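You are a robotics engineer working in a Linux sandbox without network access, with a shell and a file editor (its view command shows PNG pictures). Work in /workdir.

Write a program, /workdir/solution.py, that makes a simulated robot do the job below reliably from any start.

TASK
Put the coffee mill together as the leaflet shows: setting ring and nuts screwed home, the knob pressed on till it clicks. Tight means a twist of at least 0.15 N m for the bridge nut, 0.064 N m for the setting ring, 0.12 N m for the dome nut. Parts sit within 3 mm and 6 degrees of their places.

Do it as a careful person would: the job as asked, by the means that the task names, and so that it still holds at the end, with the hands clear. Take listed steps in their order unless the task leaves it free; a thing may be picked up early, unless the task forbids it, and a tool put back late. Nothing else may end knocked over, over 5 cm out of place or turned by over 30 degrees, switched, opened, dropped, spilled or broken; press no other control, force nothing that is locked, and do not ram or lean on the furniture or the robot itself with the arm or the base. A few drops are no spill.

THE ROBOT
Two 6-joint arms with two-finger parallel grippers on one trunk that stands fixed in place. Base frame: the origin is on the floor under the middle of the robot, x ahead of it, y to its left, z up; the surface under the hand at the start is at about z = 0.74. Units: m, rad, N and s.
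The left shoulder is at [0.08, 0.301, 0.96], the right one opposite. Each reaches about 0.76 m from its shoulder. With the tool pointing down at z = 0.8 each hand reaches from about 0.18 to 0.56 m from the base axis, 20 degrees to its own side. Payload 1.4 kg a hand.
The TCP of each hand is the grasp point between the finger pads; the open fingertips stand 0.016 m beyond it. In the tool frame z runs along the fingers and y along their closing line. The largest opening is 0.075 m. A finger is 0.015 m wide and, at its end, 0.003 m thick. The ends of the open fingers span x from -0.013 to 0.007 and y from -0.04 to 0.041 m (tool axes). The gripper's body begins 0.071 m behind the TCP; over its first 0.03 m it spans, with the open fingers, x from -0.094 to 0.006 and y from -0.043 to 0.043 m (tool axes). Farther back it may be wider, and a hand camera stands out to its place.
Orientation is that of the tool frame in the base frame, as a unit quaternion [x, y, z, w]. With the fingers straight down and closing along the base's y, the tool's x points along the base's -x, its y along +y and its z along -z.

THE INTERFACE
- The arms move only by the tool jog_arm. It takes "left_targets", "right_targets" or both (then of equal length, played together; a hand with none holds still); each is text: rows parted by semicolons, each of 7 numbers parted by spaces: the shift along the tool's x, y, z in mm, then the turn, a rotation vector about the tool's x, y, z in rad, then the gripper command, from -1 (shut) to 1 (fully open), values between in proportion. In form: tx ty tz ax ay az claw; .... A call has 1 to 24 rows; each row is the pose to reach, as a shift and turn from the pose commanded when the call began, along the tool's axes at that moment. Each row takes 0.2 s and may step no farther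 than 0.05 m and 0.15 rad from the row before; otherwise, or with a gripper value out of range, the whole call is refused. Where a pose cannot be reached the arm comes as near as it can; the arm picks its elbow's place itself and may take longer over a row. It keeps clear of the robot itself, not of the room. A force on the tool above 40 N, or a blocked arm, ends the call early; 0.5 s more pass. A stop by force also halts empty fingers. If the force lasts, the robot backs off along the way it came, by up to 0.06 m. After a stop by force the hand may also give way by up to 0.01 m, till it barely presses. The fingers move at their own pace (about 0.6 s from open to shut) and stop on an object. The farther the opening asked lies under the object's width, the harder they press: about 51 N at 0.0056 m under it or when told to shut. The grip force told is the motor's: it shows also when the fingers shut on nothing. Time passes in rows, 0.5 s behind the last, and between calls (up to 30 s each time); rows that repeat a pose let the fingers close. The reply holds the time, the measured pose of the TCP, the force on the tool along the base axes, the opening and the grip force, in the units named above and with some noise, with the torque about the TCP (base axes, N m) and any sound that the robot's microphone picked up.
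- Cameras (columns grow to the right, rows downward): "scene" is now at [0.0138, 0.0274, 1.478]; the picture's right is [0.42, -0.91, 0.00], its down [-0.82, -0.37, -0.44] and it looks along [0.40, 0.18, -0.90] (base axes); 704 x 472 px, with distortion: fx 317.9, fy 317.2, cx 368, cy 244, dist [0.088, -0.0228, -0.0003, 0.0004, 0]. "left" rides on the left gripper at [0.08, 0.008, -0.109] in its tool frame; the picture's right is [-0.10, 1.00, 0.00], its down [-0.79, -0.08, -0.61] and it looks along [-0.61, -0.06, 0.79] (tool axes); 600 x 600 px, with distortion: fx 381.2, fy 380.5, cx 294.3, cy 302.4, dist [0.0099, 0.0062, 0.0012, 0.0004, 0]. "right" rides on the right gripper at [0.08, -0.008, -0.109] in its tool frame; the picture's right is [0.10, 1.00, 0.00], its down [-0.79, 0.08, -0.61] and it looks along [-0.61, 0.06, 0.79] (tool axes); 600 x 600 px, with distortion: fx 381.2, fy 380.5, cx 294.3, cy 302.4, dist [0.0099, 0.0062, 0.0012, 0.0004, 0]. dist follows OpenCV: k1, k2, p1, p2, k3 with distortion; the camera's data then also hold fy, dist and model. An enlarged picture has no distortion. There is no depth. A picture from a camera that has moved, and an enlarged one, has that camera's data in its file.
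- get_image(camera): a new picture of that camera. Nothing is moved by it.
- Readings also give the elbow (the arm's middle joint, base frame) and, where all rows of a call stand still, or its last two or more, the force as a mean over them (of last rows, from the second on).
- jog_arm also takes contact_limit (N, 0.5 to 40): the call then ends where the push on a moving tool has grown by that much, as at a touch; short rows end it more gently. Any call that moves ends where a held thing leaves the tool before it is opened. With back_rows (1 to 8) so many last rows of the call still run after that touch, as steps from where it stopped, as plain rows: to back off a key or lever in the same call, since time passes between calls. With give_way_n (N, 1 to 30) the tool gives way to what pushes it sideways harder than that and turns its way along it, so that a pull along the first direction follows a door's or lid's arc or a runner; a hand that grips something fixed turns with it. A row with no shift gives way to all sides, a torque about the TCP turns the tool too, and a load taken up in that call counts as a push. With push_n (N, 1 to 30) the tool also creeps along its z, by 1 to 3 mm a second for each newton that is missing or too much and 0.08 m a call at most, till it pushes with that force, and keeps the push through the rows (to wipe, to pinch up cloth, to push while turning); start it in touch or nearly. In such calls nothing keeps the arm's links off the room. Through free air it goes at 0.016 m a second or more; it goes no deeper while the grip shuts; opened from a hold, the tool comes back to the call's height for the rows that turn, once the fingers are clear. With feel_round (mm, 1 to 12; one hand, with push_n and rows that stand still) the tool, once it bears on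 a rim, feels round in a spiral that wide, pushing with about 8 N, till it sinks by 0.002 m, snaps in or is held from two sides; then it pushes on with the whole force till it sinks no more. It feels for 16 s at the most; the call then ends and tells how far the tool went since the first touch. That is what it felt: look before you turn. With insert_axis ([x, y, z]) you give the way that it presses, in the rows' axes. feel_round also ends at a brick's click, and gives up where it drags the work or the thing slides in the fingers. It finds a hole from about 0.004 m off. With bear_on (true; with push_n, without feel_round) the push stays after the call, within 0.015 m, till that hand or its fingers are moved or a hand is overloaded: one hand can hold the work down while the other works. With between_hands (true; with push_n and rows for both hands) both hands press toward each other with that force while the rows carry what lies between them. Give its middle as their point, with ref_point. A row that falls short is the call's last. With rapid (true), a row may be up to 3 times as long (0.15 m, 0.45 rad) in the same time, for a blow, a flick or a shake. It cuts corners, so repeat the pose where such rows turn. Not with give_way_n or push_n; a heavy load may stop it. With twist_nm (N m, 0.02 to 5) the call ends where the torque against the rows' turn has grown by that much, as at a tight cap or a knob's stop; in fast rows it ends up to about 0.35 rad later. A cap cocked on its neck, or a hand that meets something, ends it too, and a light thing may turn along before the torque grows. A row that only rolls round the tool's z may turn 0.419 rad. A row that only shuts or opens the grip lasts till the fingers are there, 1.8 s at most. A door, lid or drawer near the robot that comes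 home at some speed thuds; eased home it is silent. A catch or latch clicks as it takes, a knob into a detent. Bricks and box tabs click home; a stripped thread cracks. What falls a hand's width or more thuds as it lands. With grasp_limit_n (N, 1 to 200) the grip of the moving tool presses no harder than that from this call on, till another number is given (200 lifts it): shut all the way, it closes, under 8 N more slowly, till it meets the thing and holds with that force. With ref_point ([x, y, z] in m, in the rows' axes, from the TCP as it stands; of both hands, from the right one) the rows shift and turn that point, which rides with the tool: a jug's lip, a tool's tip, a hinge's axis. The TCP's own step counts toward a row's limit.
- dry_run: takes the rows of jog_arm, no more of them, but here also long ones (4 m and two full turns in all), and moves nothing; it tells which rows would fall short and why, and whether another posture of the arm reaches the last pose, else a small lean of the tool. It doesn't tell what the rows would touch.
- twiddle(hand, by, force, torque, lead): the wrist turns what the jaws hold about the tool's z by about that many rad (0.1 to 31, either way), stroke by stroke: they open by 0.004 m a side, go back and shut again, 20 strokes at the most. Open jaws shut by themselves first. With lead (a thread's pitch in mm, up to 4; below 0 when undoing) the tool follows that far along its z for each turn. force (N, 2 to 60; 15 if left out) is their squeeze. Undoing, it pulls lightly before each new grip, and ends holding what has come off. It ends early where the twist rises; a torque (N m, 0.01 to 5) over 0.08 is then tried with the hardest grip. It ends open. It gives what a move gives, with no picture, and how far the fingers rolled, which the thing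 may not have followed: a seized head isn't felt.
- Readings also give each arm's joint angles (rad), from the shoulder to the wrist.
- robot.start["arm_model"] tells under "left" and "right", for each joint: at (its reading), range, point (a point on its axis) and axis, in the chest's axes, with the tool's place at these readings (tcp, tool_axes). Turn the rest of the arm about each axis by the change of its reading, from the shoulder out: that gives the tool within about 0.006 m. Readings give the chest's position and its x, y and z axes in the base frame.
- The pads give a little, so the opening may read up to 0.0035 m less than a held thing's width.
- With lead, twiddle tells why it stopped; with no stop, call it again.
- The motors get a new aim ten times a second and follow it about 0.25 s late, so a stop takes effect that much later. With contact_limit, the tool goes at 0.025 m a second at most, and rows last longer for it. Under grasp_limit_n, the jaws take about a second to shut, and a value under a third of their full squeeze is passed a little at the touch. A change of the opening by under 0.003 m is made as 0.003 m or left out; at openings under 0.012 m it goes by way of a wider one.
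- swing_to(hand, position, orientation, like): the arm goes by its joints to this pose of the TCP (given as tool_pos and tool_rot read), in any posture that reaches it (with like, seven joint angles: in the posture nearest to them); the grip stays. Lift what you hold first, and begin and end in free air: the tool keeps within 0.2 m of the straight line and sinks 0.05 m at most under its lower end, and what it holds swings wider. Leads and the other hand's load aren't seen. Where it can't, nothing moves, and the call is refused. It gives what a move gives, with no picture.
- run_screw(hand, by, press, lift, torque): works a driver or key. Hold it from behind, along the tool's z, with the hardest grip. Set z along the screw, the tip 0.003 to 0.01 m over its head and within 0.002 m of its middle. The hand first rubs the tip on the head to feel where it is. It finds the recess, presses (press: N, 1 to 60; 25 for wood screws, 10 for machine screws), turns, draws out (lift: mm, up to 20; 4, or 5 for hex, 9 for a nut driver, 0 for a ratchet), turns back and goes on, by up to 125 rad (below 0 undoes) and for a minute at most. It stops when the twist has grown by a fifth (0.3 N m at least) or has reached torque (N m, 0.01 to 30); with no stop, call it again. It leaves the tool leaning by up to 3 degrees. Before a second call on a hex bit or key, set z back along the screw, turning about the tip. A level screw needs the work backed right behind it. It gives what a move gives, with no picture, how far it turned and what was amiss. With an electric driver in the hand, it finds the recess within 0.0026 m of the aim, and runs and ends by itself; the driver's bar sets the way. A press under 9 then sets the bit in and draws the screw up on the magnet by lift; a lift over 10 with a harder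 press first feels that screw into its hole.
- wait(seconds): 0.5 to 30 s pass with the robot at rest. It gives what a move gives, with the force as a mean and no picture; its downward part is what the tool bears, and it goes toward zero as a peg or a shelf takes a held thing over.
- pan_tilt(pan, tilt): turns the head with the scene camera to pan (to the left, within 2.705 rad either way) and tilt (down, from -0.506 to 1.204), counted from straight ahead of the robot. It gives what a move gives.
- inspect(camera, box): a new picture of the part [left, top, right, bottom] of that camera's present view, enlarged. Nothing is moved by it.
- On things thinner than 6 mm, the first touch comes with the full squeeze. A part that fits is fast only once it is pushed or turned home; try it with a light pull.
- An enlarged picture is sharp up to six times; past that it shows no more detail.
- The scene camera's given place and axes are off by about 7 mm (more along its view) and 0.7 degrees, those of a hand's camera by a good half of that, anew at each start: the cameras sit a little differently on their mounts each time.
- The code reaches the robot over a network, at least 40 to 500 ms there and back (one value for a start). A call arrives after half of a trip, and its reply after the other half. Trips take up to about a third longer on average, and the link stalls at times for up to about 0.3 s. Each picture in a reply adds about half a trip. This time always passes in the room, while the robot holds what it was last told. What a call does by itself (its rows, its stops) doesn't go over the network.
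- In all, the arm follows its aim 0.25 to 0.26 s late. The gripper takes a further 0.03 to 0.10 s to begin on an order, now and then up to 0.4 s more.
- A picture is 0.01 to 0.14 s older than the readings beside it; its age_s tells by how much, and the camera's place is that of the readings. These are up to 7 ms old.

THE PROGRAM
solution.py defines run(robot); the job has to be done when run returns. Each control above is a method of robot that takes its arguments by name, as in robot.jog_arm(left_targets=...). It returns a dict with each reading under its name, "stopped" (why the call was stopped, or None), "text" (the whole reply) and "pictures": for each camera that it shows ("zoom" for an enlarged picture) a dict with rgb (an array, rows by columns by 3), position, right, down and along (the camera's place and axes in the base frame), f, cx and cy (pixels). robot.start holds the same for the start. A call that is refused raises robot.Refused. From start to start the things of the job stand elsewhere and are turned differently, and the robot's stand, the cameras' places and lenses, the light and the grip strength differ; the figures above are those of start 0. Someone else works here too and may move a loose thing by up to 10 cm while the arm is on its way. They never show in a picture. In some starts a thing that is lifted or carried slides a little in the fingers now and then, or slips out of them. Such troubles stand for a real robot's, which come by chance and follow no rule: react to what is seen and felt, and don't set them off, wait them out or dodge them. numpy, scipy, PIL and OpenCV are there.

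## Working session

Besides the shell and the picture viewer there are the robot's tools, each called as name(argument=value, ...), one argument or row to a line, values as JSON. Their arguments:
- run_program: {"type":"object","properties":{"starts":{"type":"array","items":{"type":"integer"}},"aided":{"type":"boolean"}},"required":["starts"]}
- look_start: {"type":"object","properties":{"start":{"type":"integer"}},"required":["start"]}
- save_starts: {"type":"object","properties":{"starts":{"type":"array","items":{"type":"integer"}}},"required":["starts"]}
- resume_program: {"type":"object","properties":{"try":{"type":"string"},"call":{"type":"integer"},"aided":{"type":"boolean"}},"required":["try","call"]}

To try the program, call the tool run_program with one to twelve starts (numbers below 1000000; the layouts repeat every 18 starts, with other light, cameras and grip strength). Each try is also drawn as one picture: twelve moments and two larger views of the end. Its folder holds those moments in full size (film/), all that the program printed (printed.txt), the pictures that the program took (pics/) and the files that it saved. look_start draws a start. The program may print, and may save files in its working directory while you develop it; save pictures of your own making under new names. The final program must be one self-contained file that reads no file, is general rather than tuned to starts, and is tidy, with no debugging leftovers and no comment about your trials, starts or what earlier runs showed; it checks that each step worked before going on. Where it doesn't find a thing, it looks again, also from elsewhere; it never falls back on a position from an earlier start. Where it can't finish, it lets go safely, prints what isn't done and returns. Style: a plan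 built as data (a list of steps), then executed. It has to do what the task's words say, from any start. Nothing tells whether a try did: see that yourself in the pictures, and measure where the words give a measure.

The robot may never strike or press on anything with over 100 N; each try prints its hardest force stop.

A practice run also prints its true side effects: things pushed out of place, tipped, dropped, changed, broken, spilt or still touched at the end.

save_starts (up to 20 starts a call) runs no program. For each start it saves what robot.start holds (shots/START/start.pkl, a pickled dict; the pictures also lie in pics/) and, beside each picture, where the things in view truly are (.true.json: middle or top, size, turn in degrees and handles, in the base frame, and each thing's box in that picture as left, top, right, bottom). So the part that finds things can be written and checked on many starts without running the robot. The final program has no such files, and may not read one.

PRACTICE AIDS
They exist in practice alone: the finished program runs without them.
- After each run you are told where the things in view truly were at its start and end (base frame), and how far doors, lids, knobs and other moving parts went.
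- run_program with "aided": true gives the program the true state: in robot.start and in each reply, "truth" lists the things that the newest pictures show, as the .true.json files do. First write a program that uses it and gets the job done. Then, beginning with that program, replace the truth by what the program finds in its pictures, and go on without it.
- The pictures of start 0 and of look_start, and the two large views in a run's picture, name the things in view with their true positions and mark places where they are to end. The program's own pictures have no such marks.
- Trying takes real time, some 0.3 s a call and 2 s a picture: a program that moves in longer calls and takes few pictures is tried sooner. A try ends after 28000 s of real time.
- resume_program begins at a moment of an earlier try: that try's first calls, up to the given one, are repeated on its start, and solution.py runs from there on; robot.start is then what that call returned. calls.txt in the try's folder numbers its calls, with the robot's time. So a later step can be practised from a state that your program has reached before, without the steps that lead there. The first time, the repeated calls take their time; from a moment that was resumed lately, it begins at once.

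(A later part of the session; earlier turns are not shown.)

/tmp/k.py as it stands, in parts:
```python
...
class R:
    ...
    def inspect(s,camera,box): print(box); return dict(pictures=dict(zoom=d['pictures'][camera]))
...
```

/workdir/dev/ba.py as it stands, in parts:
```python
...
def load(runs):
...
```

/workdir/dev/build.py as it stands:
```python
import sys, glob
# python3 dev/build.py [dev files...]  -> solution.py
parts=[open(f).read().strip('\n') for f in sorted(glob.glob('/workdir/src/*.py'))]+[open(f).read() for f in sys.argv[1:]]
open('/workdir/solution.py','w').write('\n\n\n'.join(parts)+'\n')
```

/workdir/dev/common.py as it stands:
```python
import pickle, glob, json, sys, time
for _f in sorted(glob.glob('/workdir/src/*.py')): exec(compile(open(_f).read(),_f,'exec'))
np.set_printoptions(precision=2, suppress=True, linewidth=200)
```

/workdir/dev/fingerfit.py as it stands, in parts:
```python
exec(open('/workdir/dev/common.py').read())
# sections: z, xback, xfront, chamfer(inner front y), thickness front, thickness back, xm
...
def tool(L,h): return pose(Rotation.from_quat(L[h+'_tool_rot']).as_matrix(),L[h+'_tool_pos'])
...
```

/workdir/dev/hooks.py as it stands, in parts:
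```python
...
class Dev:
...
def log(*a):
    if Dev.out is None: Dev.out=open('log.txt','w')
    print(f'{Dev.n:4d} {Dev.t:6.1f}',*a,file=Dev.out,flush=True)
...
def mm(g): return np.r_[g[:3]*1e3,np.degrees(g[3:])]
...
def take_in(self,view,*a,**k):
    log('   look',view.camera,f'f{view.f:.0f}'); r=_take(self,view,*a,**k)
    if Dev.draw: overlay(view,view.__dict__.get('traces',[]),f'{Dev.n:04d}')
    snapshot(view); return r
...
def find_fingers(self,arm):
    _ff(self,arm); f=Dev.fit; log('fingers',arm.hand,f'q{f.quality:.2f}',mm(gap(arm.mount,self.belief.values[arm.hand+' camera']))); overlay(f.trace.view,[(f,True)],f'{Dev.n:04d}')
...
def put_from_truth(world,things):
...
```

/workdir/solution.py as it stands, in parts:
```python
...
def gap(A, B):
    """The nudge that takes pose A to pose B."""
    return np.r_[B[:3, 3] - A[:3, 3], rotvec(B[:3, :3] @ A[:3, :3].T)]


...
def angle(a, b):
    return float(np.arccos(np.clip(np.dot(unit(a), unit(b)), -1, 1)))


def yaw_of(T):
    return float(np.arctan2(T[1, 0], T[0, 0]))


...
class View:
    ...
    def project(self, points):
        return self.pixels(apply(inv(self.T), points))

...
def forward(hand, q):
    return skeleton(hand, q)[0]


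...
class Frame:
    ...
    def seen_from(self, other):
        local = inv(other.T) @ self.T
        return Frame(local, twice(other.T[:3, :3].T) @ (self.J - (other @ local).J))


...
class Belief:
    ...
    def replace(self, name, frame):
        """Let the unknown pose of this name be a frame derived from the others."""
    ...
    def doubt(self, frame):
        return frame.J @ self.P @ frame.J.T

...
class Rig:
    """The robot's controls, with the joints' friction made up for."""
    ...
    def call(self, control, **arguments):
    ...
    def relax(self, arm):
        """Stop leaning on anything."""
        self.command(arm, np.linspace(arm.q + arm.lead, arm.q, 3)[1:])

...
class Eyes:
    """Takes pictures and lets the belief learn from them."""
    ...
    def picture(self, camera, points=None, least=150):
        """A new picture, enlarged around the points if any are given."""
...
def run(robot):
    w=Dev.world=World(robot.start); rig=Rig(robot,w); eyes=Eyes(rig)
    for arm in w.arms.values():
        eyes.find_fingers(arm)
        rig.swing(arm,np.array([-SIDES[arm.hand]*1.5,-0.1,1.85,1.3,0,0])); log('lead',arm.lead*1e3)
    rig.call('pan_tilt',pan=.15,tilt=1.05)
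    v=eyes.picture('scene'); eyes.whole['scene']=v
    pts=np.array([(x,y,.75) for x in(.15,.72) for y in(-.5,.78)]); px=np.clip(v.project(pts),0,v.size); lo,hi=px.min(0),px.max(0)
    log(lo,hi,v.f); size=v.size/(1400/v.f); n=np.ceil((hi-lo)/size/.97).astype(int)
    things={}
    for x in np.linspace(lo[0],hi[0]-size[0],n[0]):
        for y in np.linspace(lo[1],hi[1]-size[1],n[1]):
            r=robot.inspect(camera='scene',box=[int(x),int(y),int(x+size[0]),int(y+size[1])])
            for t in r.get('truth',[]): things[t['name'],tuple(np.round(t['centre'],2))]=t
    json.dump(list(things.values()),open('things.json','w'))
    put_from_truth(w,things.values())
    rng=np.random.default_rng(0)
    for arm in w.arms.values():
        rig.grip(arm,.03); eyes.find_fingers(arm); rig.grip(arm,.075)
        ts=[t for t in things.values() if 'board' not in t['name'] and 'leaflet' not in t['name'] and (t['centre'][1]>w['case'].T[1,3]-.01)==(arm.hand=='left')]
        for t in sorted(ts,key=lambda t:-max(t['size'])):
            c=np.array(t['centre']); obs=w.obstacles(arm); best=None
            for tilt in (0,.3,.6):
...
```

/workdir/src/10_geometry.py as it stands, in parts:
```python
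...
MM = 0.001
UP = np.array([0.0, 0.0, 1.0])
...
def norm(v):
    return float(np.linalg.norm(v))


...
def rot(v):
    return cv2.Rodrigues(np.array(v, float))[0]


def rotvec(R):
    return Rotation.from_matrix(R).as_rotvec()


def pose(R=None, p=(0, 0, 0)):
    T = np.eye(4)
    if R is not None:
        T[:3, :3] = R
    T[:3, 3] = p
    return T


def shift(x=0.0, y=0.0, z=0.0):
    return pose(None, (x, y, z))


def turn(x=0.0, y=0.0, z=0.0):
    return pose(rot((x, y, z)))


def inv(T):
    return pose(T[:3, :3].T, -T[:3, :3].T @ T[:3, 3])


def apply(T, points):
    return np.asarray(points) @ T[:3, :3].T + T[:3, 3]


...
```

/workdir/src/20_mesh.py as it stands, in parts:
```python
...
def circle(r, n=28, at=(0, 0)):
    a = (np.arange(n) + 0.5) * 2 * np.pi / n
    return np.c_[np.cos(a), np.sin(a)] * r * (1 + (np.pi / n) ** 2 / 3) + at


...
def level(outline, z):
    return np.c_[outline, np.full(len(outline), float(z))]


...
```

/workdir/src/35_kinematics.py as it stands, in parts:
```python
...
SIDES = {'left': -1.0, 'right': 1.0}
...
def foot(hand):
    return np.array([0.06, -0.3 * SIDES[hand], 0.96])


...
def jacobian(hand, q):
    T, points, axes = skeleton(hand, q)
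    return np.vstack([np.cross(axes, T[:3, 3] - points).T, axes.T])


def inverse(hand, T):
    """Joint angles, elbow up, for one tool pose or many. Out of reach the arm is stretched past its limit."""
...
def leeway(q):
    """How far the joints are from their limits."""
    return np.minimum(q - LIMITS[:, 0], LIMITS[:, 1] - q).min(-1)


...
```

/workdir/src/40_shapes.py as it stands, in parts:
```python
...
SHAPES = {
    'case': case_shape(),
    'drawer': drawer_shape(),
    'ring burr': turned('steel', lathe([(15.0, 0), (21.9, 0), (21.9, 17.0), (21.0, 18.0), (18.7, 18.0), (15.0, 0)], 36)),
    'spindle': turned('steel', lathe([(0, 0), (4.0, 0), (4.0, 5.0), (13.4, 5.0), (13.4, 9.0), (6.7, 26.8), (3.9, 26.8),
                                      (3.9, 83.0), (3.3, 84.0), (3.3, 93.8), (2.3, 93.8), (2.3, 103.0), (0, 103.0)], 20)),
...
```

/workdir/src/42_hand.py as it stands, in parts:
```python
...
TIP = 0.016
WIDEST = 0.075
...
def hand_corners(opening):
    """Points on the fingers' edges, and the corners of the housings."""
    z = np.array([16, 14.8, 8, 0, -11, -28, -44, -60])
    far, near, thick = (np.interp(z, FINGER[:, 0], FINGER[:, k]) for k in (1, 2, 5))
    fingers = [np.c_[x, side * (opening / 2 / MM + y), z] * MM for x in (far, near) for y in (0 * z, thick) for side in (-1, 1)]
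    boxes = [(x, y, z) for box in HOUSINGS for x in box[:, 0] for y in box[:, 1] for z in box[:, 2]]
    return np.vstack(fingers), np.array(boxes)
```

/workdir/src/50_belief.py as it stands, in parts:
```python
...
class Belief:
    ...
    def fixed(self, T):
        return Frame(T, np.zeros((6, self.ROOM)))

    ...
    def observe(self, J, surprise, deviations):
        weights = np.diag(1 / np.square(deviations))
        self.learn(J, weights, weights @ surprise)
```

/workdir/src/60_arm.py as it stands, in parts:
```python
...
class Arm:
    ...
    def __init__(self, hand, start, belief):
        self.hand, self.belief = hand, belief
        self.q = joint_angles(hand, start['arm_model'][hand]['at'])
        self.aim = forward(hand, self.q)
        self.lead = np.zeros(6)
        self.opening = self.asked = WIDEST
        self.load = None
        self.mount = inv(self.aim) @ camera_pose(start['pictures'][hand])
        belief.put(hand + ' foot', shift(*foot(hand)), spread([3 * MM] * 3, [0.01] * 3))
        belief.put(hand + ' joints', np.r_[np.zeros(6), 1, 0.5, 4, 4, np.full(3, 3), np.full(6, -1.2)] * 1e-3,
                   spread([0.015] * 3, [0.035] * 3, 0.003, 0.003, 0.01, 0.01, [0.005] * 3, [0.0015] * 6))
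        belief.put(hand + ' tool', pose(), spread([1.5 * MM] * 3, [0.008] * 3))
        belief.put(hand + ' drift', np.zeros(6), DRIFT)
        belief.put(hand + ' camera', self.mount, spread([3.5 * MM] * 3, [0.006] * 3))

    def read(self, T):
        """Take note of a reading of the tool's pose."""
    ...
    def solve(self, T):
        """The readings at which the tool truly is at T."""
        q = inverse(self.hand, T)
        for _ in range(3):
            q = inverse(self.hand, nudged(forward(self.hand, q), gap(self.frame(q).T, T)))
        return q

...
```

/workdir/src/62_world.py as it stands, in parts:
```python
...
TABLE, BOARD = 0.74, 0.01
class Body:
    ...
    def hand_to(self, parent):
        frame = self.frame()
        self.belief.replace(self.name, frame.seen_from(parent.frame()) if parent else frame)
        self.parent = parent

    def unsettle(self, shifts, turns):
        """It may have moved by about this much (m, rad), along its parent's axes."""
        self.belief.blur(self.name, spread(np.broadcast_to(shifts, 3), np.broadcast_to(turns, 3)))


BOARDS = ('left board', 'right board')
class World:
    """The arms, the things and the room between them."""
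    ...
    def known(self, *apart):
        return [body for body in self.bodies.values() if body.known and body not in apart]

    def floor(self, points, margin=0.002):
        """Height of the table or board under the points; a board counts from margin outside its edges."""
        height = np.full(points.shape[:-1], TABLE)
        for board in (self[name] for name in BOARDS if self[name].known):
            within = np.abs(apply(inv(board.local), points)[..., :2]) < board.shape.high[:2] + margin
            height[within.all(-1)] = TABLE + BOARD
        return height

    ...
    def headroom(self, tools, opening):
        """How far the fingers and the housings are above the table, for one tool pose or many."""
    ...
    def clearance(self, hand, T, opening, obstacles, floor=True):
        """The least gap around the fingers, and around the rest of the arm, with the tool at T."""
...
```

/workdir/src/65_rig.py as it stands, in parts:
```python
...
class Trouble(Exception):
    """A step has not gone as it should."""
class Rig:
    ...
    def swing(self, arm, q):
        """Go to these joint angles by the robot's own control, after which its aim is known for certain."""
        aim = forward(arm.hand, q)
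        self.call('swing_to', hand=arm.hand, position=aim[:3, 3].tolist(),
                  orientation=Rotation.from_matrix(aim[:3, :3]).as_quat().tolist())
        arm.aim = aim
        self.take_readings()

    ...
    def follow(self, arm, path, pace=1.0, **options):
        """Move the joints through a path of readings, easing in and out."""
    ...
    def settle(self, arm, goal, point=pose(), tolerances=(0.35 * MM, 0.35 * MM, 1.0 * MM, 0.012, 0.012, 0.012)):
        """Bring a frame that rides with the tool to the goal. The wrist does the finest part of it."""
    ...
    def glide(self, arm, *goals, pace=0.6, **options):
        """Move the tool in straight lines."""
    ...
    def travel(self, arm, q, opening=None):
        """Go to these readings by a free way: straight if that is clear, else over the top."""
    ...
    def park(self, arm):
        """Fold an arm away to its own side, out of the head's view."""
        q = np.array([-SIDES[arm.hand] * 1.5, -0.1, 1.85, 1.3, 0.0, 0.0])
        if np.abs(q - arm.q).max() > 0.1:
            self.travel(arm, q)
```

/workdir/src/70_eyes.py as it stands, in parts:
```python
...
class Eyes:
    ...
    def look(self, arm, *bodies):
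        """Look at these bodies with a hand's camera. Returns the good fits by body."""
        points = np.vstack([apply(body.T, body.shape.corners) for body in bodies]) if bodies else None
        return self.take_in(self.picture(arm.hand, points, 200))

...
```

```bash
cd /workdir && cat > src/75_holds.py <<'E'
# ---------------------------------------------------------------- ways to hold a thing

DOWN = pose(np.diag([-1.0, 1.0, -1.0]))


class Grip:
    """A way to pinch a shape. The fingers close along the y axis of place and reach depth (mm) beyond it."""

    def __init__(self, shape, place, width, depth, pitch, cost):
        self.place, self.width, self.cost = place, width * MM, cost
        self.tool = place @ turn(y=pitch) @ DOWN @ shift(z=depth * MM - TIP)
        self.opening = min(self.width + 0.016, WIDEST)
        self.back = min(TIP - apply(inv(self.tool), shape.corners)[:, 2].min() + 0.022, 0.075)


def pinches(kind, places, width, depths, most=np.pi, cost=0.0):
    """Grips at each place (mm, and a turn), from above and pitched by up to most. The first depth is the best."""
    pitches = [pitch for pitch in np.arange(-18, 18) * np.pi / 18 if abs(pitch) <= most]
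    return [Grip(SHAPES[kind], pose(rot(way), np.array(at) * MM), width, depth, pitch, cost + 0.25 * rank)
            for at, way in places for rank, depth in enumerate(depths) for pitch in pitches]


def on_axis(*heights):
    return [((0, 0, height), (0, 0, 0)) for height in heights]


def both_ways(*places):
    return [(at, rotvec(rot(way) @ rot((0, 0, half)))) for at, way in places for half in (0, np.pi)]


GRIPS = {kind: [grip for row in rows for grip in pinches(kind, *row)] for kind, rows in {
    'case': [([((x, 0, 92), (0, 0, way)) for x in (-51, 51) for way in np.arange(12) * np.pi / 6], 11.4, (12,), 0.6)],
    'drawer': [(both_ways(((0, -37.6, 37), (0, 0, 0))), 7.2, (10,), 0.9)],
    'ring burr': [(on_axis(14.5), 43.8, (3.5,)), (on_axis(12), 43.8, (5,), np.pi, 0.6)],
    'spindle': [(on_axis(76), 7.8, (14, 4))],
    'funnel': [(both_ways(((0, 37.0, 30), (-0.535, 0, 0))), 2.0, (9,), 0.9)],
    'bridge': [(both_ways(((0, 0, 4), (0, 0, 0))), 31.7, (6, 3), 0.9)],
    'bush': [(on_axis(11), 21.8, (3.5,))],
    'bridge nut': [(on_axis(6.5), 19.2, (4.8, 3))],
    'thrust washer': [(on_axis(1), 28.0, (3.5, 0.8), 0.9)],
    'setting ring': [(on_axis(5), 35.0, (3.5,))],
    'lock washer': [(on_axis(1), 23.8, (3.0, 0.8), 0.9)],
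    'crank': [(both_ways(((0, 0, 5.5), (0, 0, 0))), 23.6, (4.0,), 0.9)],
    'dome nut': [(on_axis(7.5), 17.2, (5, 3))],
    'knob': [(on_axis(22), 27.2, (7, 4))],
}.items()}


def spun(T, count):
    """The pose turned about its own z in even steps."""
    return np.array([T @ turn(z=2 * np.pi * k / count) for k in range(count)])


def levelled(T):
    """The pose turned about its own z until its y is level."""
    return T @ turn(z=np.arctan2(T[2, 1], T[2, 0])) if abs(T[2, 2]) < 0.9995 else T


def short_of(value, enough):
    return np.maximum(1 - value / enough, 0) ** 2


class Station:
    """Where a body is taken up or let go: any of the poses will do. It comes or leaves along way (m).

    The tool may lean from the vertical by so much."""

    def __init__(self, poses, way=UP * 0.03, lean=np.pi, cost=0.0):
        self.poses, self.way, self.lean, self.cost = np.array(poses), way, lean, cost


class Holds:
    """What it costs an arm to hold a body at a station, by pose and grip. Obstacles are heeded only when needed."""

    def __init__(self, world, arm, station, grips, obstacles):
        self.world, self.arm, self.station, self.grips, self.obstacles = world, arm, station, grips, obstacles
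        self.tools = station.poses[:, None] @ np.array([grip.tool for grip in grips])
        room = np.minimum(*(leeway(inverse(arm.hand, shift(*way) @ self.tools)) for way in (0 * UP, station.way)))
        lean = np.arccos(np.clip(-self.tools[..., 2, 2], -1, 1))
        lowest = (self.tools[..., 2, :3] @ np.vstack(hand_corners(0.0)).T).min(-1) + self.tools[..., 2, 3]
        costs = [grip.cost + station.cost for grip in grips] + 0.8 * lean ** 2 + 2 * short_of(room, 0.45)
        self.costs = np.where((room > 0.01) & (lean <= station.lean) & (lowest > TABLE), costs, np.inf)
        self.checked = np.zeros(self.costs.shape, bool)

    def check(self, at):
        """Add to one hold what its lack of room costs. The others grow a little less promising."""
        world, arm, T, grip = self.world, self.arm, self.tools[at], self.grips[at[1]]
        self.checked[at] = True
        self.costs[~self.checked] += 0.01
        least = np.array([world.headroom(T, grip.opening)[0], 1, 1, 1])
        for stop in (T, T @ shift(z=-0.3 * grip.back), T @ shift(z=-grip.back), shift(*self.station.way) @ T):
            gaps = world.clearance(arm.hand, stop, grip.opening, self.obstacles, floor=False)
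            least[1:] = np.minimum(least[1:], (*gaps, leeway(arm.solve(stop))))
            if (least < (0.0002, 0.0003, 0.006, 0.015)).any():
                self.costs[at] = np.inf
                return
        self.costs[at] += short_of(least, np.array([0.0015, 0.006, 0.03, 0.15])) @ (1, 1.5, 3, 2)

    def best(self):
        """The index of the cheapest hold, or None."""
        while np.isfinite(self.costs.min()):
            at = np.unravel_index(self.costs.argmin(), self.costs.shape)
            if self.checked[at]:
                return at
            self.check(at)
        return None
E
cat > src/77_route.py <<'E'
# ---------------------------------------------------------------- how a thing gets from here to there

CHANGE_OF_GRIP = 2.5


def free_spots(world, body, count=24):
    """Level places on the table or the boards with room around them, and how much room (m)."""
    boards = np.vstack([apply(world[name].T, world[name].shape.corners)[:, :2] for name in BOARDS])
    hull = cv2.convexHull(boards.astype(np.float32))
    grid = [(x, y) for x in np.arange(0.21, 0.56, 0.015) for y in np.arange(-0.3, 0.5, 0.015)]
    spots = np.array([(*spot, TABLE) for spot in grid if cv2.pointPolygonTest(hull, spot, True) > 0.025])
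    ring = level(circle(body.shape.radius + 0.008, 12), 0)
    floors = world.floor(spots[:, None] + ring)
    spots[:, 2] = floors[:, 0]
    spots = spots[np.ptp(floors, axis=1) == 0]
    things = np.vstack([apply(other.T, other.cloud) for other in world.known(body)])
    room = cKDTree(things[:, :2]).query(spots[:, :2])[0] - body.shape.radius
    reach = np.max([np.linalg.norm((spots - foot(hand))[:, :2], axis=1) for hand in SIDES], 0)
    chosen = []
    for k in np.argsort(np.maximum(reach, 0.42) - 2 * np.minimum(room, 0.05)):
        if room[k] > 0.012 and len(chosen) < count and all(norm(spots[k] - spots[j]) > 0.04 for j in chosen):
            chosen.append(k)
    return spots[chosen], room[chosen]


def stages(world, body):
    """Stations at which a body can be put down to be taken up again in another way."""
    shape, found = body.shape, []
    for spot, room in zip(*free_spots(world, body)):
        cost = 2 * short_of(room, 0.05)
        if not shape.turned:
            found += [Station([T], cost=cost) for T in spun(shift(*spot), 8)]
            continue
        if body.kind != 'spindle':
            found.append(Station(spun(shift(*spot), 24), cost=cost + (3 if 'washer' in body.kind else 0)))
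        if body.kind in LYING and (body.kind == 'spindle' or body.T[2, 2] < -0.5):
            found += [Station(spun(T @ lying(body.kind), 2), cost=cost + 0.5) for T in spun(shift(*spot), 8)]
    return found


def route(world, body, goal, hands=tuple(SIDES)):
    """The first leg of the cheapest way to the goal: the arm, its grip, the tool's pose, and where to put the body."""
    grips, arms = GRIPS[body.kind], [world.arms[hand] for hand in hands]
    obstacles = world.obstacles(arms[0], body, arms=False)

    def holds(station):
        return [Holds(world, arm, station, grips, obstacles) for arm in arms]

    def cheapest(stops):
        while True:
            table = np.array([[each.costs.min(0) for each in stop] for stop in stops])
            cost, path = shortest(table)
            unchecked = []
            for stop, (arm, grip) in path:
                each = stops[stop][arm]
                unchecked += [(each, at) for at in [(each.costs[:, grip].argmin(), grip)] if not each.checked[at]]
            if np.isinf(cost) or not unchecked:
                return cost, path
            for each, at in unchecked:
                if not each.checked[at]:
                    each.check(at)

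    stops = [holds(Station(spun(levelled(body.T), 24) if body.shape.turned else [body.T])), holds(goal)]
    cost, path = cheapest(stops)
    if cost > CHANGE_OF_GRIP + 1 and body.kind != 'case':
        stops += [holds(stage) for stage in stages(world, body)]
        cost, path = cheapest(stops)
    if np.isinf(cost):
        raise Trouble(f'no way to bring the {body.name} to its place')
    (_, (arm, grip)), (stop, _) = path[:2]
    first = stops[0][arm]
    return arms[arm], grips[grip], first.tools[first.costs[:, grip].argmin(), grip], stops[stop][arm].station


def shortest(table):
    """The cheapest chain of holds from stop 0 to stop 1, given their costs by stop, arm and grip."""
    flat = table.reshape(len(table), -1)
    held, trails = flat[0], [[(0, k)] for k in range(flat.shape[1])]
    best = np.inf, []
    for _ in range(3 if len(flat) > 2 else 1):
        k = (held + flat[1]).argmin()
        best = min(best, (held[k] + flat[1, k], trails[k] + [(1, k)]), key=lambda item: item[0])
        if len(flat) > 2:
            put = held + flat[2:]
            by = put.argmin(1)
            taken = put.min(1)[:, None] + CHANGE_OF_GRIP + flat[2:]
            held = taken.min(0)
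            trails = [trails[by[m]] + [(m + 2, by[m]), (m + 2, k)] for k, m in enumerate(taken.argmin(0))]
    return best[0], [(stop, divmod(k, table.shape[2])) for stop, k in best[1]]
E
cat src/00_head.py; cat > src/45_rest.py <<'E'
# ---------------------------------------------------------------- how things lie

# Turned things that can lie on their side, and by how much their axis is then off the vertical (degrees).
LYING = {'spindle': 96.8, 'bush': 90, 'bridge nut': 90, 'setting ring': 90, 'dome nut': 88, 'knob': 74, 'ring burr': 90}


def lying(kind):
    """The pose of a thing on its side, with its middle over the origin."""
    T = turn(y=np.radians(LYING[kind]))
    T[:3, 3] = -apply(T, SHAPES[kind].centre)[0], 0, -apply(T, SHAPES[kind].corners)[:, 2].min()
    return T
E
```

```text
import itertools

import cv2
import numpy as np
from scipy.spatial.transform import Rotation
```

```bash
cd /workdir && sed -i 's/2 \* short_of(room, 0.45)/2 * short_of(room, 0.25)/' src/75_holds.py && sed -i 's/^from scipy.spatial.transform import Rotation/from scipy.spatial import cKDTree\nfrom scipy.spatial.transform import Rotation/' src/00_head.py && cat > src/80_hands.py <<'E'
# ---------------------------------------------------------------- taking up and putting down

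class Lost(Trouble):
    """A body is not where it was thought to be."""


def stood(T, goal, turned):
    """The goal; for a turned body, with the spin that it has at T."""
    return pose(swing(T[:3, 2], goal[:3, 2]) @ T[:3, :3], goal[:3, 3]) if turned else goal


class Hands:
    """Moves things about, watching them all the way."""

    def __init__(self, rig, eyes):
        self.rig, self.eyes, self.world, self.belief = rig, eyes, rig.world, rig.world.belief

    def other(self, arm):
        return next(other for other in self.world.arms.values() if other is not arm)

    def take(self, arm, body, grip, tool):
        """Close the fingers on a body, with the tool at about this pose."""
        rig, eyes = self.rig, self.eyes
        local = inv(body.T) @ tool
        rig.park(self.other(arm))
        rig.travel(arm, arm.solve(tool @ shift(z=-grip.back)), grip.opening)
        if body not in eyes.look(arm):
            raise Lost(f'the {body.name} is not where it was')
        for back in (grip.back, min(grip.back - 0.012, 0.02)):
            rig.glide(arm, body.T @ local @ shift(z=-back))
            eyes.look(arm, body)
        rig.settle(arm, body.T @ local @ shift(z=-back), tolerances=(1 * MM, 1 * MM, 3 * MM, 0.02, 0.02, 0.02))
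        rig.glide(arm, body.T @ local, pace=0.3)
        eyes.look(arm, body)
        rig.settle(arm, body.T @ local, tolerances=(0.8 * MM, 0.8 * MM, 0.5 * MM, 0.02, 0.02, 0.02))
        rig.grip(arm, 0.0, 40)
        if not -0.0045 < arm.opening - grip.width < 0.003:
            rig.grip(arm, grip.opening)
            rig.glide(arm, arm.T @ shift(z=-grip.back))
            raise Lost(f'the fingers did not close on the {body.name} as they should')
        body.hand_to(arm)
        arm.load, arm.grip = body, grip
        body.unsettle((0.3 * MM, 1.5 * MM, 0.3 * MM), (0.04, 0.012, 0.04))
        self.between_pads(arm, body, grip)

    def between_pads(self, arm, body, grip):
        """The pads centre what they hold and square it up."""
        frame = self.belief.follow(self.belief.fixed(pose()), body.name)
        on_axis = body.shape.turned and not grip.place[:2, 3].any()
        pinch = frame @ (grip.place if on_axis else inv(frame.T) @ pose(frame.T[:3, :3], apply(frame.T, self.pinch_point(body, grip))))
        across = np.cross(frame.T[:3, 2], (0, 1, 0))
        rows, surprises = [pinch.J[1]], [-pinch.T[1, 3]]
        rows.append(across @ frame.J[3:])
        surprises.append((grip.tool[2, 1]) - frame.T[1, 2])
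        self.belief.observe(np.array(rows), np.array(surprises), (0.2 * MM, 0.015))

    @staticmethod
    def pinch_point(body, grip):
        return apply(inv(body.local), apply(body.local @ inv(inv(body.local)) * 0 + pose(), (0, 0, 0))) * 0 + grip.place[:3, 3]
E
echo
```

```text
(no output)
```

```bash
cd /workdir && sed -i 's/^import itertools/import copy\nimport itertools/' src/00_head.py && cat > src/80_hands.py <<'E'
# ---------------------------------------------------------------- taking up and putting down

class Lost(Trouble):
    """A body is not where it was thought to be."""


def stood(T, goal, turned):
    """The goal; for a turned body, with the spin that it has at T."""
    return pose(swing(T[:3, 2], goal[:3, 2]) @ T[:3, :3], goal[:3, 3]) if turned else goal


ROUGH = (1.2 * MM, 1.2 * MM, 3 * MM, 0.025, 0.025, 0.025)


class Hands:
    """Moves things about, watching them all the way."""

    def __init__(self, rig, eyes):
        self.rig, self.eyes, self.world, self.belief = rig, eyes, rig.world, rig.world.belief

    def other(self, arm):
        return next(other for other in self.world.arms.values() if other is not arm)

    def take(self, arm, body, grip, tool, squeeze=40):
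        """Close the fingers on a body, with the tool at about this pose."""
        rig, eyes = self.rig, self.eyes
        if body.shape.turned:
            body.respin(yaw_of(inv(body.T) @ tool @ inv(grip.tool)))
        rig.park(self.other(arm))
        rig.travel(arm, arm.solve(tool @ shift(z=-grip.back)), grip.opening)
        if body not in eyes.look(arm):
            raise Lost(f'the {body.name} is not where it was')
        for back in (grip.back, grip.back - 0.016):
            rig.glide(arm, body.T @ grip.tool @ shift(z=-back))
            eyes.look(arm, body)
        rig.settle(arm, body.T @ grip.tool @ shift(z=-back), tolerances=ROUGH)
        rig.glide(arm, body.T @ grip.tool @ shift(z=-0.001), pace=0.3)
        eyes.look(arm, body)
        rig.settle(arm, body.T @ grip.tool, tolerances=(0.8 * MM, 0.8 * MM, 0.5 * MM, 0.02, 0.02, 0.02))
        rig.grip(arm, 0.0, squeeze)
        if not -0.0045 < arm.opening - grip.width < 0.003:
            rig.grip(arm, grip.opening)
            rig.glide(arm, arm.T @ shift(z=-grip.back))
            raise Lost(f'the fingers did not close on the {body.name} as they should')
        body.hand_to(arm)
        arm.load, arm.grip = body, grip
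        body.unsettle((0.3 * MM, 1.5 * MM, 0.3 * MM), (0.04, 0.012, 0.04))
        self.between_pads(body, grip)

    def between_pads(self, body, grip):
        """The pads centre what they hold, and square up its flat or straight sides."""
        place = self.belief.follow(self.belief.fixed(pose()), body.name) @ grip.place
        axes = place.T[:3, {'knob': [], 'bridge': [2], 'crank': [2], 'case': [2]}.get(body.kind, [0, 2])].T
        self.belief.observe(np.vstack([place.J[1], np.cross(axes, (0, 1, 0)) @ place.J[3:]]),
                            -np.r_[place.T[1, 3], axes[:, 1]], [0.25 * MM] + [0.015] * len(axes))

    def lift(self, arm, height):
        body = arm.load
        self.rig.glide(arm, shift(z=height) @ arm.T, pace=0.4)
        body.unsettle(0.2 * MM, 0.01)
        self.eyes.look(arm, body)

    def hold_at(self, arm, station):
        """The best of a station's poses for what an arm holds."""
        body, grip = arm.load, copy.copy(arm.grip)
        grip.tool = inv(body.local)
        holds = Holds(self.world, arm, station, [grip], self.world.obstacles(arm, arms=False))
        at = holds.best()
        if at is None:
            raise Trouble(f'the {body.name} cannot be put there as it is held')
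        return station.poses[at[0]]

    def let_go(self, arm, parent=None):
        body, grip = arm.load, arm.grip
        body.hand_to(parent)
        arm.load = None
        self.rig.grip(arm, grip.opening)
        body.unsettle((0.7 * MM, 0.7 * MM, 1.5 * MM), 0.02)
        self.rig.glide(arm, arm.T @ shift(z=-grip.back), pace=0.4)
        return self.eyes.look(arm, body).get(body)
E
python3 - <<'E'
s=open('/workdir/src/62_world.py').read()
s=s.replace('''    def unsettle(self''','''    def respin(self, by):
        """Count the turn of a round body from elsewhere."""
        self.belief.values[self.name] = self.local @ turn(z=by)

    def unsettle(self''')
open('/workdir/src/62_world.py','w').write(s)
s=open('/workdir/src/60_arm.py').read()
s=s.replace("        self.load = None\n","        self.load = self.grip = None\n")
open('/workdir/src/60_arm.py','w').write(s)
E
cat > dev/exp5.py <<'E'
def survey_truth(robot,rig,eyes,w):
    for arm in w.arms.values():
        eyes.find_fingers(arm)
        rig.swing(arm,np.array([-SIDES[arm.hand]*1.5,-0.1,1.85,1.3,0,0]))
    rig.call('pan_tilt',pan=.15,tilt=1.05)
    v=eyes.picture('scene'); eyes.whole['scene']=v
    pts=np.array([(x,y,.75) for x in(.15,.72) for y in(-.5,.78)]); px=np.clip(v.project(pts),0,v.size); lo,hi=px.min(0),px.max(0)
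    size=v.size/(1400/v.f); n=np.ceil((hi-lo)/size/.97).astype(int)
    things={}
    for x in np.linspace(lo[0],hi[0]-size[0],n[0]):
        for y in np.linspace(lo[1],hi[1]-size[1],n[1]):
            r=robot.inspect(camera='scene',box=[int(x),int(y),int(x+size[0]),int(y+size[1])])
            for t in r.get('truth',[]): things[t['name'],tuple(np.round(t['centre'],2))]=t
    json.dump(list(things.values()),open('things.json','w'))
    put_from_truth(w,things.values())
def force(rig,arm): return np.array(rig.reply[arm.hand+'_force'])
def insert(h,body,target,mouths,drop,lean=np.pi):
    """target(): seat pose"""
    w,rig,eyes=h.world,h.rig,h.eyes
    top=max(mouths)*MM+.015
    T=shift(z=drop*MM)@target()
    st=Station(spun(T,24) if body.shape.turned else spun(T,2),UP*(top-drop*MM),lean)
    arm,grip,tool,where=route(w,body,st,('left',))
    log('ROUTE',body.name,arm.hand,'lean',np.degrees(angle(tool[:3,2],-UP)),'direct',where is st,inverse(arm.hand,tool))
    h.take(arm,body,grip,tool); log('took',arm.opening,rig.reply[arm.hand+'_grasp_force'],'inhand',mm(gap(inv(grip.tool),body.local)))
    h.lift(arm,.03); log('inhand',mm(gap(inv(grip.tool),body.local)))
    P=h.hold_at(arm,st); spin=inv(T)@P
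    goal=lambda z: stood(body.T,target()@shift(z=z*MM)@spin,body.shape.turned)
    rig.travel(arm,arm.solve(shift(z=top)@target()@spin@inv(body.local)))
    eyes.look(arm)
    for m in mouths:
        rig.glide(arm,goal(m+3)@inv(body.local),pace=.3)
        for k in range(3):
            eyes.look(arm,body,w['case']) if k==0 else eyes.take_in(eyes.picture(arm.hand,apply(body.T,(body.shape.corners-body.shape.centre)*1+body.shape.centre),260))
            g=gap(body.T,goal(m+2)); rel=w.belief.doubt(body.frame().seen_from(w['case'].frame())); log('mouth',m,mm(g),'sd',np.sqrt(np.diag(rel))[:3]*1e3)
            if norm(g[:2])<.4*MM: break
            rig.settle(arm,goal(m+2),body.local)
        z=max(m-4,drop-1)
        rig.glide(arm,goal(z)@inv(body.local),pace=.1)
        log('passed',m,mm(gap(body.T,goal(z))),'lead',arm.lead*1e3,'F',force(rig,arm))
    rig.glide(arm,goal(drop-2)@inv(body.local),pace=.15)
    log('down',mm(gap(body.T,goal(0))),'lead',arm.lead*1e3,'F',force(rig,arm))
    eyes.look(arm,body)
    return arm
@guarded
def run(robot):
    w=Dev.world=World(robot.start); rig=Rig(robot,w); eyes=Eyes(rig); h=Hands(rig,eyes)
    survey_truth(robot,rig,eyes,w)
    case=w['case']; L=w.arms['left']
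    goalT=shift(.045,.03)@case.T@turn(z=.62)
    st=Station([goalT],UP*.01)
    arm,grip,tool,_=route(w,case,st,('left',))
    h.take(arm,case,grip,tool); log('took',arm.opening)
    h.lift(arm,.012); log('F',force(rig,arm),'lead',arm.lead*1e3)
    rig.glide(arm,shift(z=.012)@goalT@inv(case.local),pace=.3); eyes.look(arm); log('F',force(rig,arm),'lead',arm.lead*1e3)
    rig.glide(arm,shift(z=-.004)@goalT@inv(case.local),pace=.2); rig.relax(arm)
    h.let_go(arm); eyes.look(arm)
    at=lambda x,z: (lambda: case.T@shift(x*MM,0,z*MM))
    for name,target,mouths,drop in (('ring burr',at(0,60),(10,),0),('spindle',at(0,51),(27,5),0),('funnel',at(0,70),(86,8),0),('bridge',at(0,106),(49,22),0),('bridge nut 1',at(51,114),(14,),11)):
        body=w[name]
        arm=insert(h,body,target,mouths,drop,.05 if 'nut' in name else 1)
        if 'nut' in name:
            for k in range(3):
                r=rig.call('twiddle',hand=arm.hand,by=12,lead=1.0,torque=.2); log(r['text']); arm.aim=forward(arm.hand,arm.q); log(Dev.truth.get('bridge nut'))
        h.let_go(arm,case); log('SEATED',name,mm(gap(body.T,stood(body.T,target(),body.shape.turned))),Dev.truth.get(body.kind))
    rig.park(L)
E
python3 dev/build.py dev/hooks.py dev/exp5.py && python3 -c "import solution" && cat > /tmp/t.py <<'E'
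exec(open('/workdir/solution.py').read())
import sys; sys.path.insert(0,'/workdir/dev'); from lay2 import things
start=pickle.load(open('/workdir/shots/3/start.pkl','rb')); w=World(start); put_from_truth(w,things(3))
print([b.name for b in w.known()])
case=w['case']
for name,z,top in (('ring burr',60,.025),('spindle',51,.04),('funnel',70,.1),('bridge',106,.06),('setting ring',124,.05),('dome nut',145,.03)):
    body=w[name]
    if not body.known: continue
    T=case.T@shift(z=z*MM); t=time.time()
    st=Station(spun(T,24) if body.shape.turned else spun(T,2),UP*top,.05 if 'nut' in name or 'setting' in name else 1)
    try: arm,grip,tool,where=route(w,body,st)
    except Trouble as e: print(e); continue
    print(name,arm.hand,'lean',np.degrees(angle(tool[:3,2],-UP)),'direct',where is st,where.poses[0][:3,3],inverse(arm.hand,tool),round(time.time()-t,1))
    body.put(T,np.eye(6)*1e-6)
E
python3 /tmp/t.py
```

```text
['case', 'drawer', 'ring burr', 'spindle', 'funnel', 'bridge', 'bush', 'bridge nut 1', 'thrust washer', 'setting ring', 'lock washer', 'crank', 'dome nut', 'knob', 'left board', 'right board']
ring burr left lean 0.00011459665254114654 direct True [0.36 0.1  0.8 ] [-0.06  0.79  1.56  0.79 -0.    0.51] 0.9
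spindle left lean 0.00011459347208369784 direct True [0.36 0.1  0.79] [-0.24  0.32  2.09  0.73 -0.    1.65] 0.0
funnel left lean 30.653242039692408 direct True [0.36 0.1  0.81] [ 0.68  0.77  1.71  1.2   0.02 -1.6 ] 0.1
bridge left lean 0.00011459665254114654 direct True [0.36 0.1  0.85] [-0.3   0.24  2.5   0.4  -0.    1.34] 0.0
setting ring right lean 0.00011459665254114654 direct False [ 0.28 -0.09  0.75] [ 0.17  1.23  0.77  1.13 -0.   -1.03] 0.9
dome nut right lean 10.000000000649905 direct False [ 0.28 -0.09  0.75] [ 0.76  0.39  2.39  0.52  0.09 -0.52] 1.1
```

run_program(
  starts=[3],
  aided=true,
)

```text
start 3: the program ran to its end; ended at 56 s after 55 calls; force stops 0; side effects: mill ring is still touched; picture: runs/011_start3/film.png
truly, at the start (base frame, m): mill case middle [0.362, 0.096, 0.804], turned -84.0 degrees; grounds drawer middle [0.429, 0.395, 0.772], turned -94.0 degrees; ring burr middle [0.446, 0.298, 0.759], turned -78.0 degrees; burr spindle middle [0.377, 0.269, 0.802], turned -108.0 degrees; mill funnel middle [0.278, 0.413, 0.768], turned -94.0 degrees; bearing bridge middle [0.286, 0.274, 0.763], turned -94.0 degrees; spindle bush middle [0.494, -0.133, 0.757], turned 25.0 degrees; thrust washer middle [0.447, -0.186, 0.76], turned -90.0 degrees; lock washer middle [0.359, -0.108, 0.76], turned -90.0 degrees; mill crank middle [0.359, -0.225, 0.772], turned -90.0 degrees; bridge nut middle [0.212, 0.175, 0.745], turned -21.0 degrees; setting ring middle [0.553, -0.252, 0.744], turned 69.0 degrees; dome nut middle [0.222, -0.197, 0.758], turned 149.0 degrees; crank knob middle [0.267, -0.24, 0.767], turned -90.0 degrees; crank parts board middle [0.355, -0.2, 0.752], turned -90.0 degrees; burr parts board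 middle [0.356, 0.332, 0.749], turned -94.0 degrees
truly, at the end (base frame, m): mill case middle [0.367, 0.109, 0.804], turned -87.0 degrees; grounds drawer middle [0.429, 0.395, 0.772], turned -94.0 degrees; ring burr middle [0.445, 0.299, 0.783], turned -78.0 degrees; burr spindle middle [0.377, 0.269, 0.802], turned -108.0 degrees; mill funnel middle [0.278, 0.413, 0.768], turned -94.0 degrees; bearing bridge middle [0.286, 0.274, 0.763], turned -94.0 degrees; spindle bush middle [0.494, -0.133, 0.757], turned 25.0 degrees; thrust washer middle [0.447, -0.186, 0.76], turned -90.0 degrees; lock washer middle [0.359, -0.108, 0.76], turned -90.0 degrees; mill crank middle [0.359, -0.225, 0.772], turned -90.0 degrees; bridge nut middle [0.212, 0.175, 0.745], turned -21.0 degrees; setting ring middle [0.553, -0.252, 0.744], turned 69.0 degrees; dome nut middle [0.222, -0.197, 0.758], turned 149.0 degrees; crank knob middle [0.267, -0.24, 0.767], turned -90.0 degrees; burr parts board middle [0.356, 0.332, 0.749], turned -94.0 degrees; mill leaflet middle [0.707, 0.006, 0.873], turned -87.0 degrees
; spin=inv(T)@P
  File "solution.py", line 1516, in hold_at
    raise Trouble(f'the {body.name} cannot be put there as it is held')
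<run_path>.Trouble: the ring burr cannot be put there as it is held

55 cpu 3 t 55.6
```

```bash
cd /workdir && cut -c1-170 runs/011_start3/log.txt | grep -v '+ [lr][a-z]* board' | head -90
```

```text
   1    0.0 fingers left q0.67 [ 3.45 -3.42 -5.05 -0.15  0.15  0.25]
   3    2.6 fingers right q0.70 [ 0.69  0.33 -3.33  0.33 -0.05 -0.24]
  21   16.6    look left f381
  21   16.6       + case           n116 q0.72 s 0.8 mv [-1.2  5.6  7.2 -0.9 -0.3  0.9] err -0.3 -0.1 -0.0 tilt 0.0/0 yaw -0.1
  21   16.6       + bridge nut 2   n146 q0.83 s 0.0 mv [ 0.3 -0.6 -0.1  0.   0.   0.1] err 0.1 0.2 -0.0 tilt 0.0/180
  21   16.6       + lock washer    n 59 q0.67 s 0.2 mv [ 0.  -0.9 -0.   0.   0.1  0. ] err -0.1 0.5 -0.0 tilt 0.0/0
  23   18.1    look left f730
  23   18.1       + case           n118 q0.59 s 1.1 mv [ 1.2  0.5 -0.9  0.   0.2  0.2] err -0.0 -0.6 0.2 tilt 0.0/0 yaw -0.1
  23   18.1       + lock washer    n114 q0.67 s 0.3 mv [-0.3  0.5  1.7  0.2  0.1  0.1] err -0.1 0.4 -0.0 tilt 0.0/0
  25   19.7    look left f691
  25   19.7       + case           n119 q0.67 s 1.9 mv [ 0.2  0.3 -1.1  0.2  0.1  0. ] err 0.1 -0.4 0.3 tilt 0.0/0 yaw -0.0
  25   19.7       + lock washer    n111 q0.66 s 0.7 mv [-0.2  0.6  0.9  0.1  0.   0.1] err -0.2 0.2 -0.0 tilt 0.0/0
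  25   19.7    settle True 0 [ 0.2 -0.   0.6  0.1 -0.2  0.2] -> [ 0.2 -0.   0.6  0.1 -0.2  0.2]
  27   22.6    look left f566
  27   22.6       + case           n104 q0.70 s 0.5 mv [-0.4 -0.1 -0.1  0.1  0.1 -0.1] err 0.2 -0.3 0.3 tilt 0.0/0 yaw -0.0
  32   27.4    settle True 5 [ 0.  -0.4 -1.3 -0.1 -0.   0.1] -> [ 0.1 -0.3 -0.4 -0.  -0.1  0.2]
  33   28.9 took 0.0115
  35   30.2    look left f564
  35   30.2       + case           n 87 q0.78 s 3.0 mv [ 0.3 -1.4 -0.2  0.6  0.3 -0.6] err -1.0 -1.1 0.5 tilt 0.7/1 yaw 0.5
  35   30.2 F [-1.3  0.7 -5.7] lead [  0.15 -29.   -29.5   37.4   -6.15   3.82]
  37   34.0    look left f381
  37   34.0       - case           n 84 q0.19 s 1.0 mv [ 0.  -0.2 -0.2  0.4  0.   0.1] err 30.2 14.7 0.8 tilt 1.5/2 yaw 37.3
  37   34.0       + spindle        n151 q0.54 s 1.0 mv [ 0.7 -1.3 -1.4  0.3  0.1  0. ] err 0.0 0.8 -0.0 tilt 0.0/0
  37   34.0       + lock washer    n 72 q0.72 s 0.6 mv [0.7 0.7 1.9 0.  0.4 0. ] err -0.2 -0.1 -0.0 tilt 0.0/0
  37   34.0       - ring burr      n 98 q0.26 s 0.8 mv [-0.7  1.9  1.2  0.  -0.   0.1] err 0.0 0.0 0.0 tilt 0.0/0
  37   34.0 F [-4.4  1.4 -5.2] lead [  8.95  -6.2  -21.53  12.6  -19.11 -17.02]
  42   40.9    look left f721
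  42   40.9       - case           n105 q0.13 s 2.7 mv [-0.6  2.1  0.7 -0.8  0.1  0.2] err 29.7 13.6 0.4 tilt 1.9/0 yaw 37.8
  42   40.9       + lock washer    n 77 q0.63 s 0.4 mv [-0.7  0.7  0.1 -0.  -0.   0. ] err -0.1 -0.0 -0.0 tilt 0.0/0
  43   40.9    look left f381
  43   40.9       - case           n112 q0.16 s 3.2 mv [-0.3 -0.7 -1.2  0.4 -0.2  2. ] err 29.7 13.6 0.4 tilt 1.9/0 yaw 37.8
  43   40.9       + ring burr      n227 q0.55 s 0.1 mv [ 0.   0.   0.7 -0.1 -0.1 -0. ] err 0.0 -0.3 -0.0 tilt 0.0/0
  43   40.9       + spindle        n142 q0.64 s 0.4 mv [ 0.  -0.2  0.  -0.1 -0.   0. ] err -0.0 0.1 -0.0 tilt 0.0/0
  43   40.9       + crank          n119 q0.79 s 0.0 mv [ 0.3  0.2  0.5  0.   0.1 -0.1] err 0.3 0.1 -0.0 tilt 0.0/0 yaw 0.1
  43   40.9       + knob           n 71 q0.94 s 0.0 mv [ 0.   0.4  0.4  0.   0.  -0. ] err 0.2 -0.3 0.0 tilt 0.0/0
  43   40.9       + lock washer    n 66 q0.66 s 0.2 mv [ 0.1  0.   0.5 -0.   0.   0. ] err -0.3 0.1 -0.0 tilt 0.0/0
  43   40.9 ROUTE ring burr left lean 0.001048575164961861 direct True [-0.06  0.79  1.56  0.79  0.    0.51]
  45   46.1    look left f381
  45   46.1       + spindle        n189 q0.65 s 4.2 mv [ 1.4 -3.7 -0.8  0.3  0.1  0.2] err -0.4 0.2 -0.1 tilt 0.0/0
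  45   46.1       + drawer         n187 q0.72 s 0.2 mv [-0.6 -0.1 -0.   0.1  0.2 -0.4] err -0.2 -0.3 -0.0 tilt 0.0/0 yaw 0.4
  45   46.1       + ring burr      n231 q0.54 s 0.4 mv [-0.2 -0.2  0.4  0.1  0.1  0.1] err -0.2 -0.2 -0.0 tilt 0.0/0
  45   46.1       - case           n 62 q0.16 s 0.6 mv [-0.4  0.4  0.8 -0.2 -0.7 -0.2] err 29.5 13.7 0.8 tilt 1.8/0 yaw 37.9
  47   47.4    look left f1142
  47   47.4       + ring burr      n231 q0.60 s 2.4 mv [-0.4  0.1 -1.1  0.  -0.  -0. ] err -0.4 -0.3 0.2 tilt 0.0/0
  49   49.0    look left f1142
  49   49.0       + ring burr      n229 q0.64 s 0.8 mv [ 0.3 -0.  -0.6  0.1  0.   0. ] err -0.4 -0.3 0.2 tilt 0.0/0
  49   49.0    settle True 0 [ 0.5  0.9  0.3 -0.1 -0.1  0.1] -> [ 0.5  0.9  0.3 -0.1 -0.1  0.1]
  51   50.9    look left f1142
  51   50.9       + ring burr      n229 q0.65 s 0.3 mv [-0.2 -0.  -0.2  0.1  0.  -0. ] err -0.4 -0.3 0.2 tilt 0.0/0
  52   52.1    settle True 1 [ 0.7  0.8 -1.  -0.   0.   0. ] -> [-0.7 -0.1  0.2 -0.1  0.2  0. ]
  53   53.9 took 0.0434 32.0 inhand [ 0.6  -0.06 -1.42  0.12  0.24 -0.01]
  55   55.6    look left f1142
  55   55.6       + ring burr      n224 q0.68 s 0.2 mv [-0.   0.2 -0.3 -0.  -0.  -0. ] err -1.2 0.1 0.4 tilt 0.4/0
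  55   55.6 inhand [ 0.5  -0.09 -1.61  0.14  0.14 -0.01]
  55   55.6 Traceback (most recent call last):
  File "solution.py", line 1619, in run
    try: f(Spy(robot))
         ~^^^^^^^^^^^^
  File "solution.py", line 1686, in run
    arm=insert(h,body,target,mouths,drop,.05 if 'nut' in name else 1)
  File "solution.py", line 1652, in insert
    P=h.hold_at(arm,st); spin=inv(T)@P
  File "solution.py", line 1516, in hold_at
    raise Trouble(f'the {body.name} cannot be put there as it is held')
<run_path>.Trouble: the ring burr cannot be put there as it is held

  55   55.6 cpu 3 t 55.6
```

```bash
cd /workdir && cat > dev/tq.py <<'E'
exec(open('/workdir/dev/common.py').read())
def rows(run,hand='left'):
    C=pickle.load(open(f'/workdir/runs/{run}/calls.pkl','rb')); out=[]
    for c,nx in zip(C,C[1:]):
        if c['name']=='jog_arm' and hand+'_targets' in c['args'] and 'reply' in c and nx.get('before'):
            r=c['reply']; q,aim=nx['before'][hand]; lead=inverse(hand,aim)-q
            W=np.r_[r[hand+'_force'],r[hand+'_ft_torque']]; out.append((c['n'],lead,jacobian(hand,q).T@W,W,q))
    return out
if __name__=='__main__':
    for n,lead,tau,W,q in rows(sys.argv[1]):
        if int(sys.argv[2])<=n<=int(sys.argv[3]): print(n,(lead*1e3).round(0),tau,W[:3])
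E
python3 dev/tq.py 011_start3 20 55
```

```text
20 [-3. 11. -8. -6. -4. 14.] [ 0.39  0.72  1.54  0.97 -0.05 -0.13] [-2.8  2.7 -1.4]
22 [ -4. -15.  12.  -6.   5.  12.] [ 0.24 -0.39 -1.3  -0.92 -0.14  0.11] [ 3.8 -1.4  0.6]
24 [ -3.   9.  10. -10.  -8.   1.] [ 0.27 -0.85 -1.06 -0.32 -0.19  0.05] [ 2.  -0.3  2.5]
26 [ -2.  11.  10. -11.  -4.  -4.] [-0.01 -0.68 -0.47  0.04 -0.09  0.05] [0.2 0.  2.2]
28 [ -0.   8.  10. -10.   5.  -3.] [ 0.3  -0.42 -0.33 -0.01 -0.2   0.08] [0.8 0.7 1.3]
29 [  3. -11.   2.  -1.   4.   4.] [ 0.04 -0.17 -1.59 -1.25 -0.1   0.29] [ 4.9 -2.2 -1.4]
30 [  2. -11. -11.  10.  -4.   5.] [-0.05  0.13 -0.41 -0.47  0.1   0.03] [ 1.4 -1.  -1.2]
31 [ -1. -11. -12.   4.  -4.   5.] [ 0.07  0.71  0.62  0.08  0.11 -0.01] [-0.4  0.5 -2.1]
32 [ -1. -11.  -9.  -7.  -6.   2.] [ 0.03  0.53  0.45  0.04  0.11 -0.05] [-0.4  0.2 -1.6]
33 [ -1.  -9. -10.  -6.  -6.   4.] [ 0.39  0.76  1.97  1.36  0.04 -0.19] [-3.9  3.3  0. ]
34 [ -2. -28. -30.  38.  -8.   3.] [ 0.02  1.94  1.65  0.21  0.08 -0.07] [-1.3  0.7 -5.7]
36 [  8.  -7. -20.  13. -20. -17.] [-0.45  2.15  2.53  0.86  0.26  0.14] [-4.4  1.4 -5.2]
38 [ 12.  20.  14. -43. -23. -10.] [-1.53 -1.93 -1.54 -0.29  0.31  0.05] [-0.8 -4.   5. ]
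39 [ 2. -0.  1. -3. -2.  1.] [-0.36 -0.61 -0.58 -0.25 -0.19  0.05] [ 0.1 -1.   1.2]
40 [ 1. -0.  1. -2. -2.  0.] [-0.47  0.03  0.13  0.11  0.22 -0.08] [-1.  -1.1  0.1]
41 [  3. -16. -12.   7.  -2.   8.] [-0.08  0.96  0.84  0.08  0.09 -0.04] [-0.9  0.1 -2.9]
44 [ 3. 10. 11. -8. -7.  6.] [-0.27 -0.74 -0.23  0.26  0.11 -0.08] [-0.5 -0.8  2.4]
46 [ 6.  7.  7. -8. -6.  8.] [ 0.12  0.29  1.59  1.32  0.01 -0.06] [-5.2  0.5  1.5]
48 [ 4. 13.  5. -5. -6.  6.] [-0.35 -0.72 -1.24 -0.71  0.13  0.01] [ 3.2 -1.   0.6]
50 [ 5. 15.  2. -3. -6.  6.] [-0.14 -0.75 -0.49 -0.02  0.05 -0.06] [ 0.4 -0.5  1.9]
52 [ 6. 15. -7. -1. -4.  8.] [-0.29 -0.    0.55  0.51  0.2  -0.14] [-2.  -0.9  1. ]
53 [ 4. 13. -9.  4. -4.  5.] [-0.22  0.49  1.42  1.01  0.17 -0.19] [-4.3 -0.7  0.7]
54 [  2. -22. -14.  12.  -4.   6.] [-0.24  1.26  0.78 -0.05  0.2  -0.03] [-0.6 -0.6 -3.4]
```

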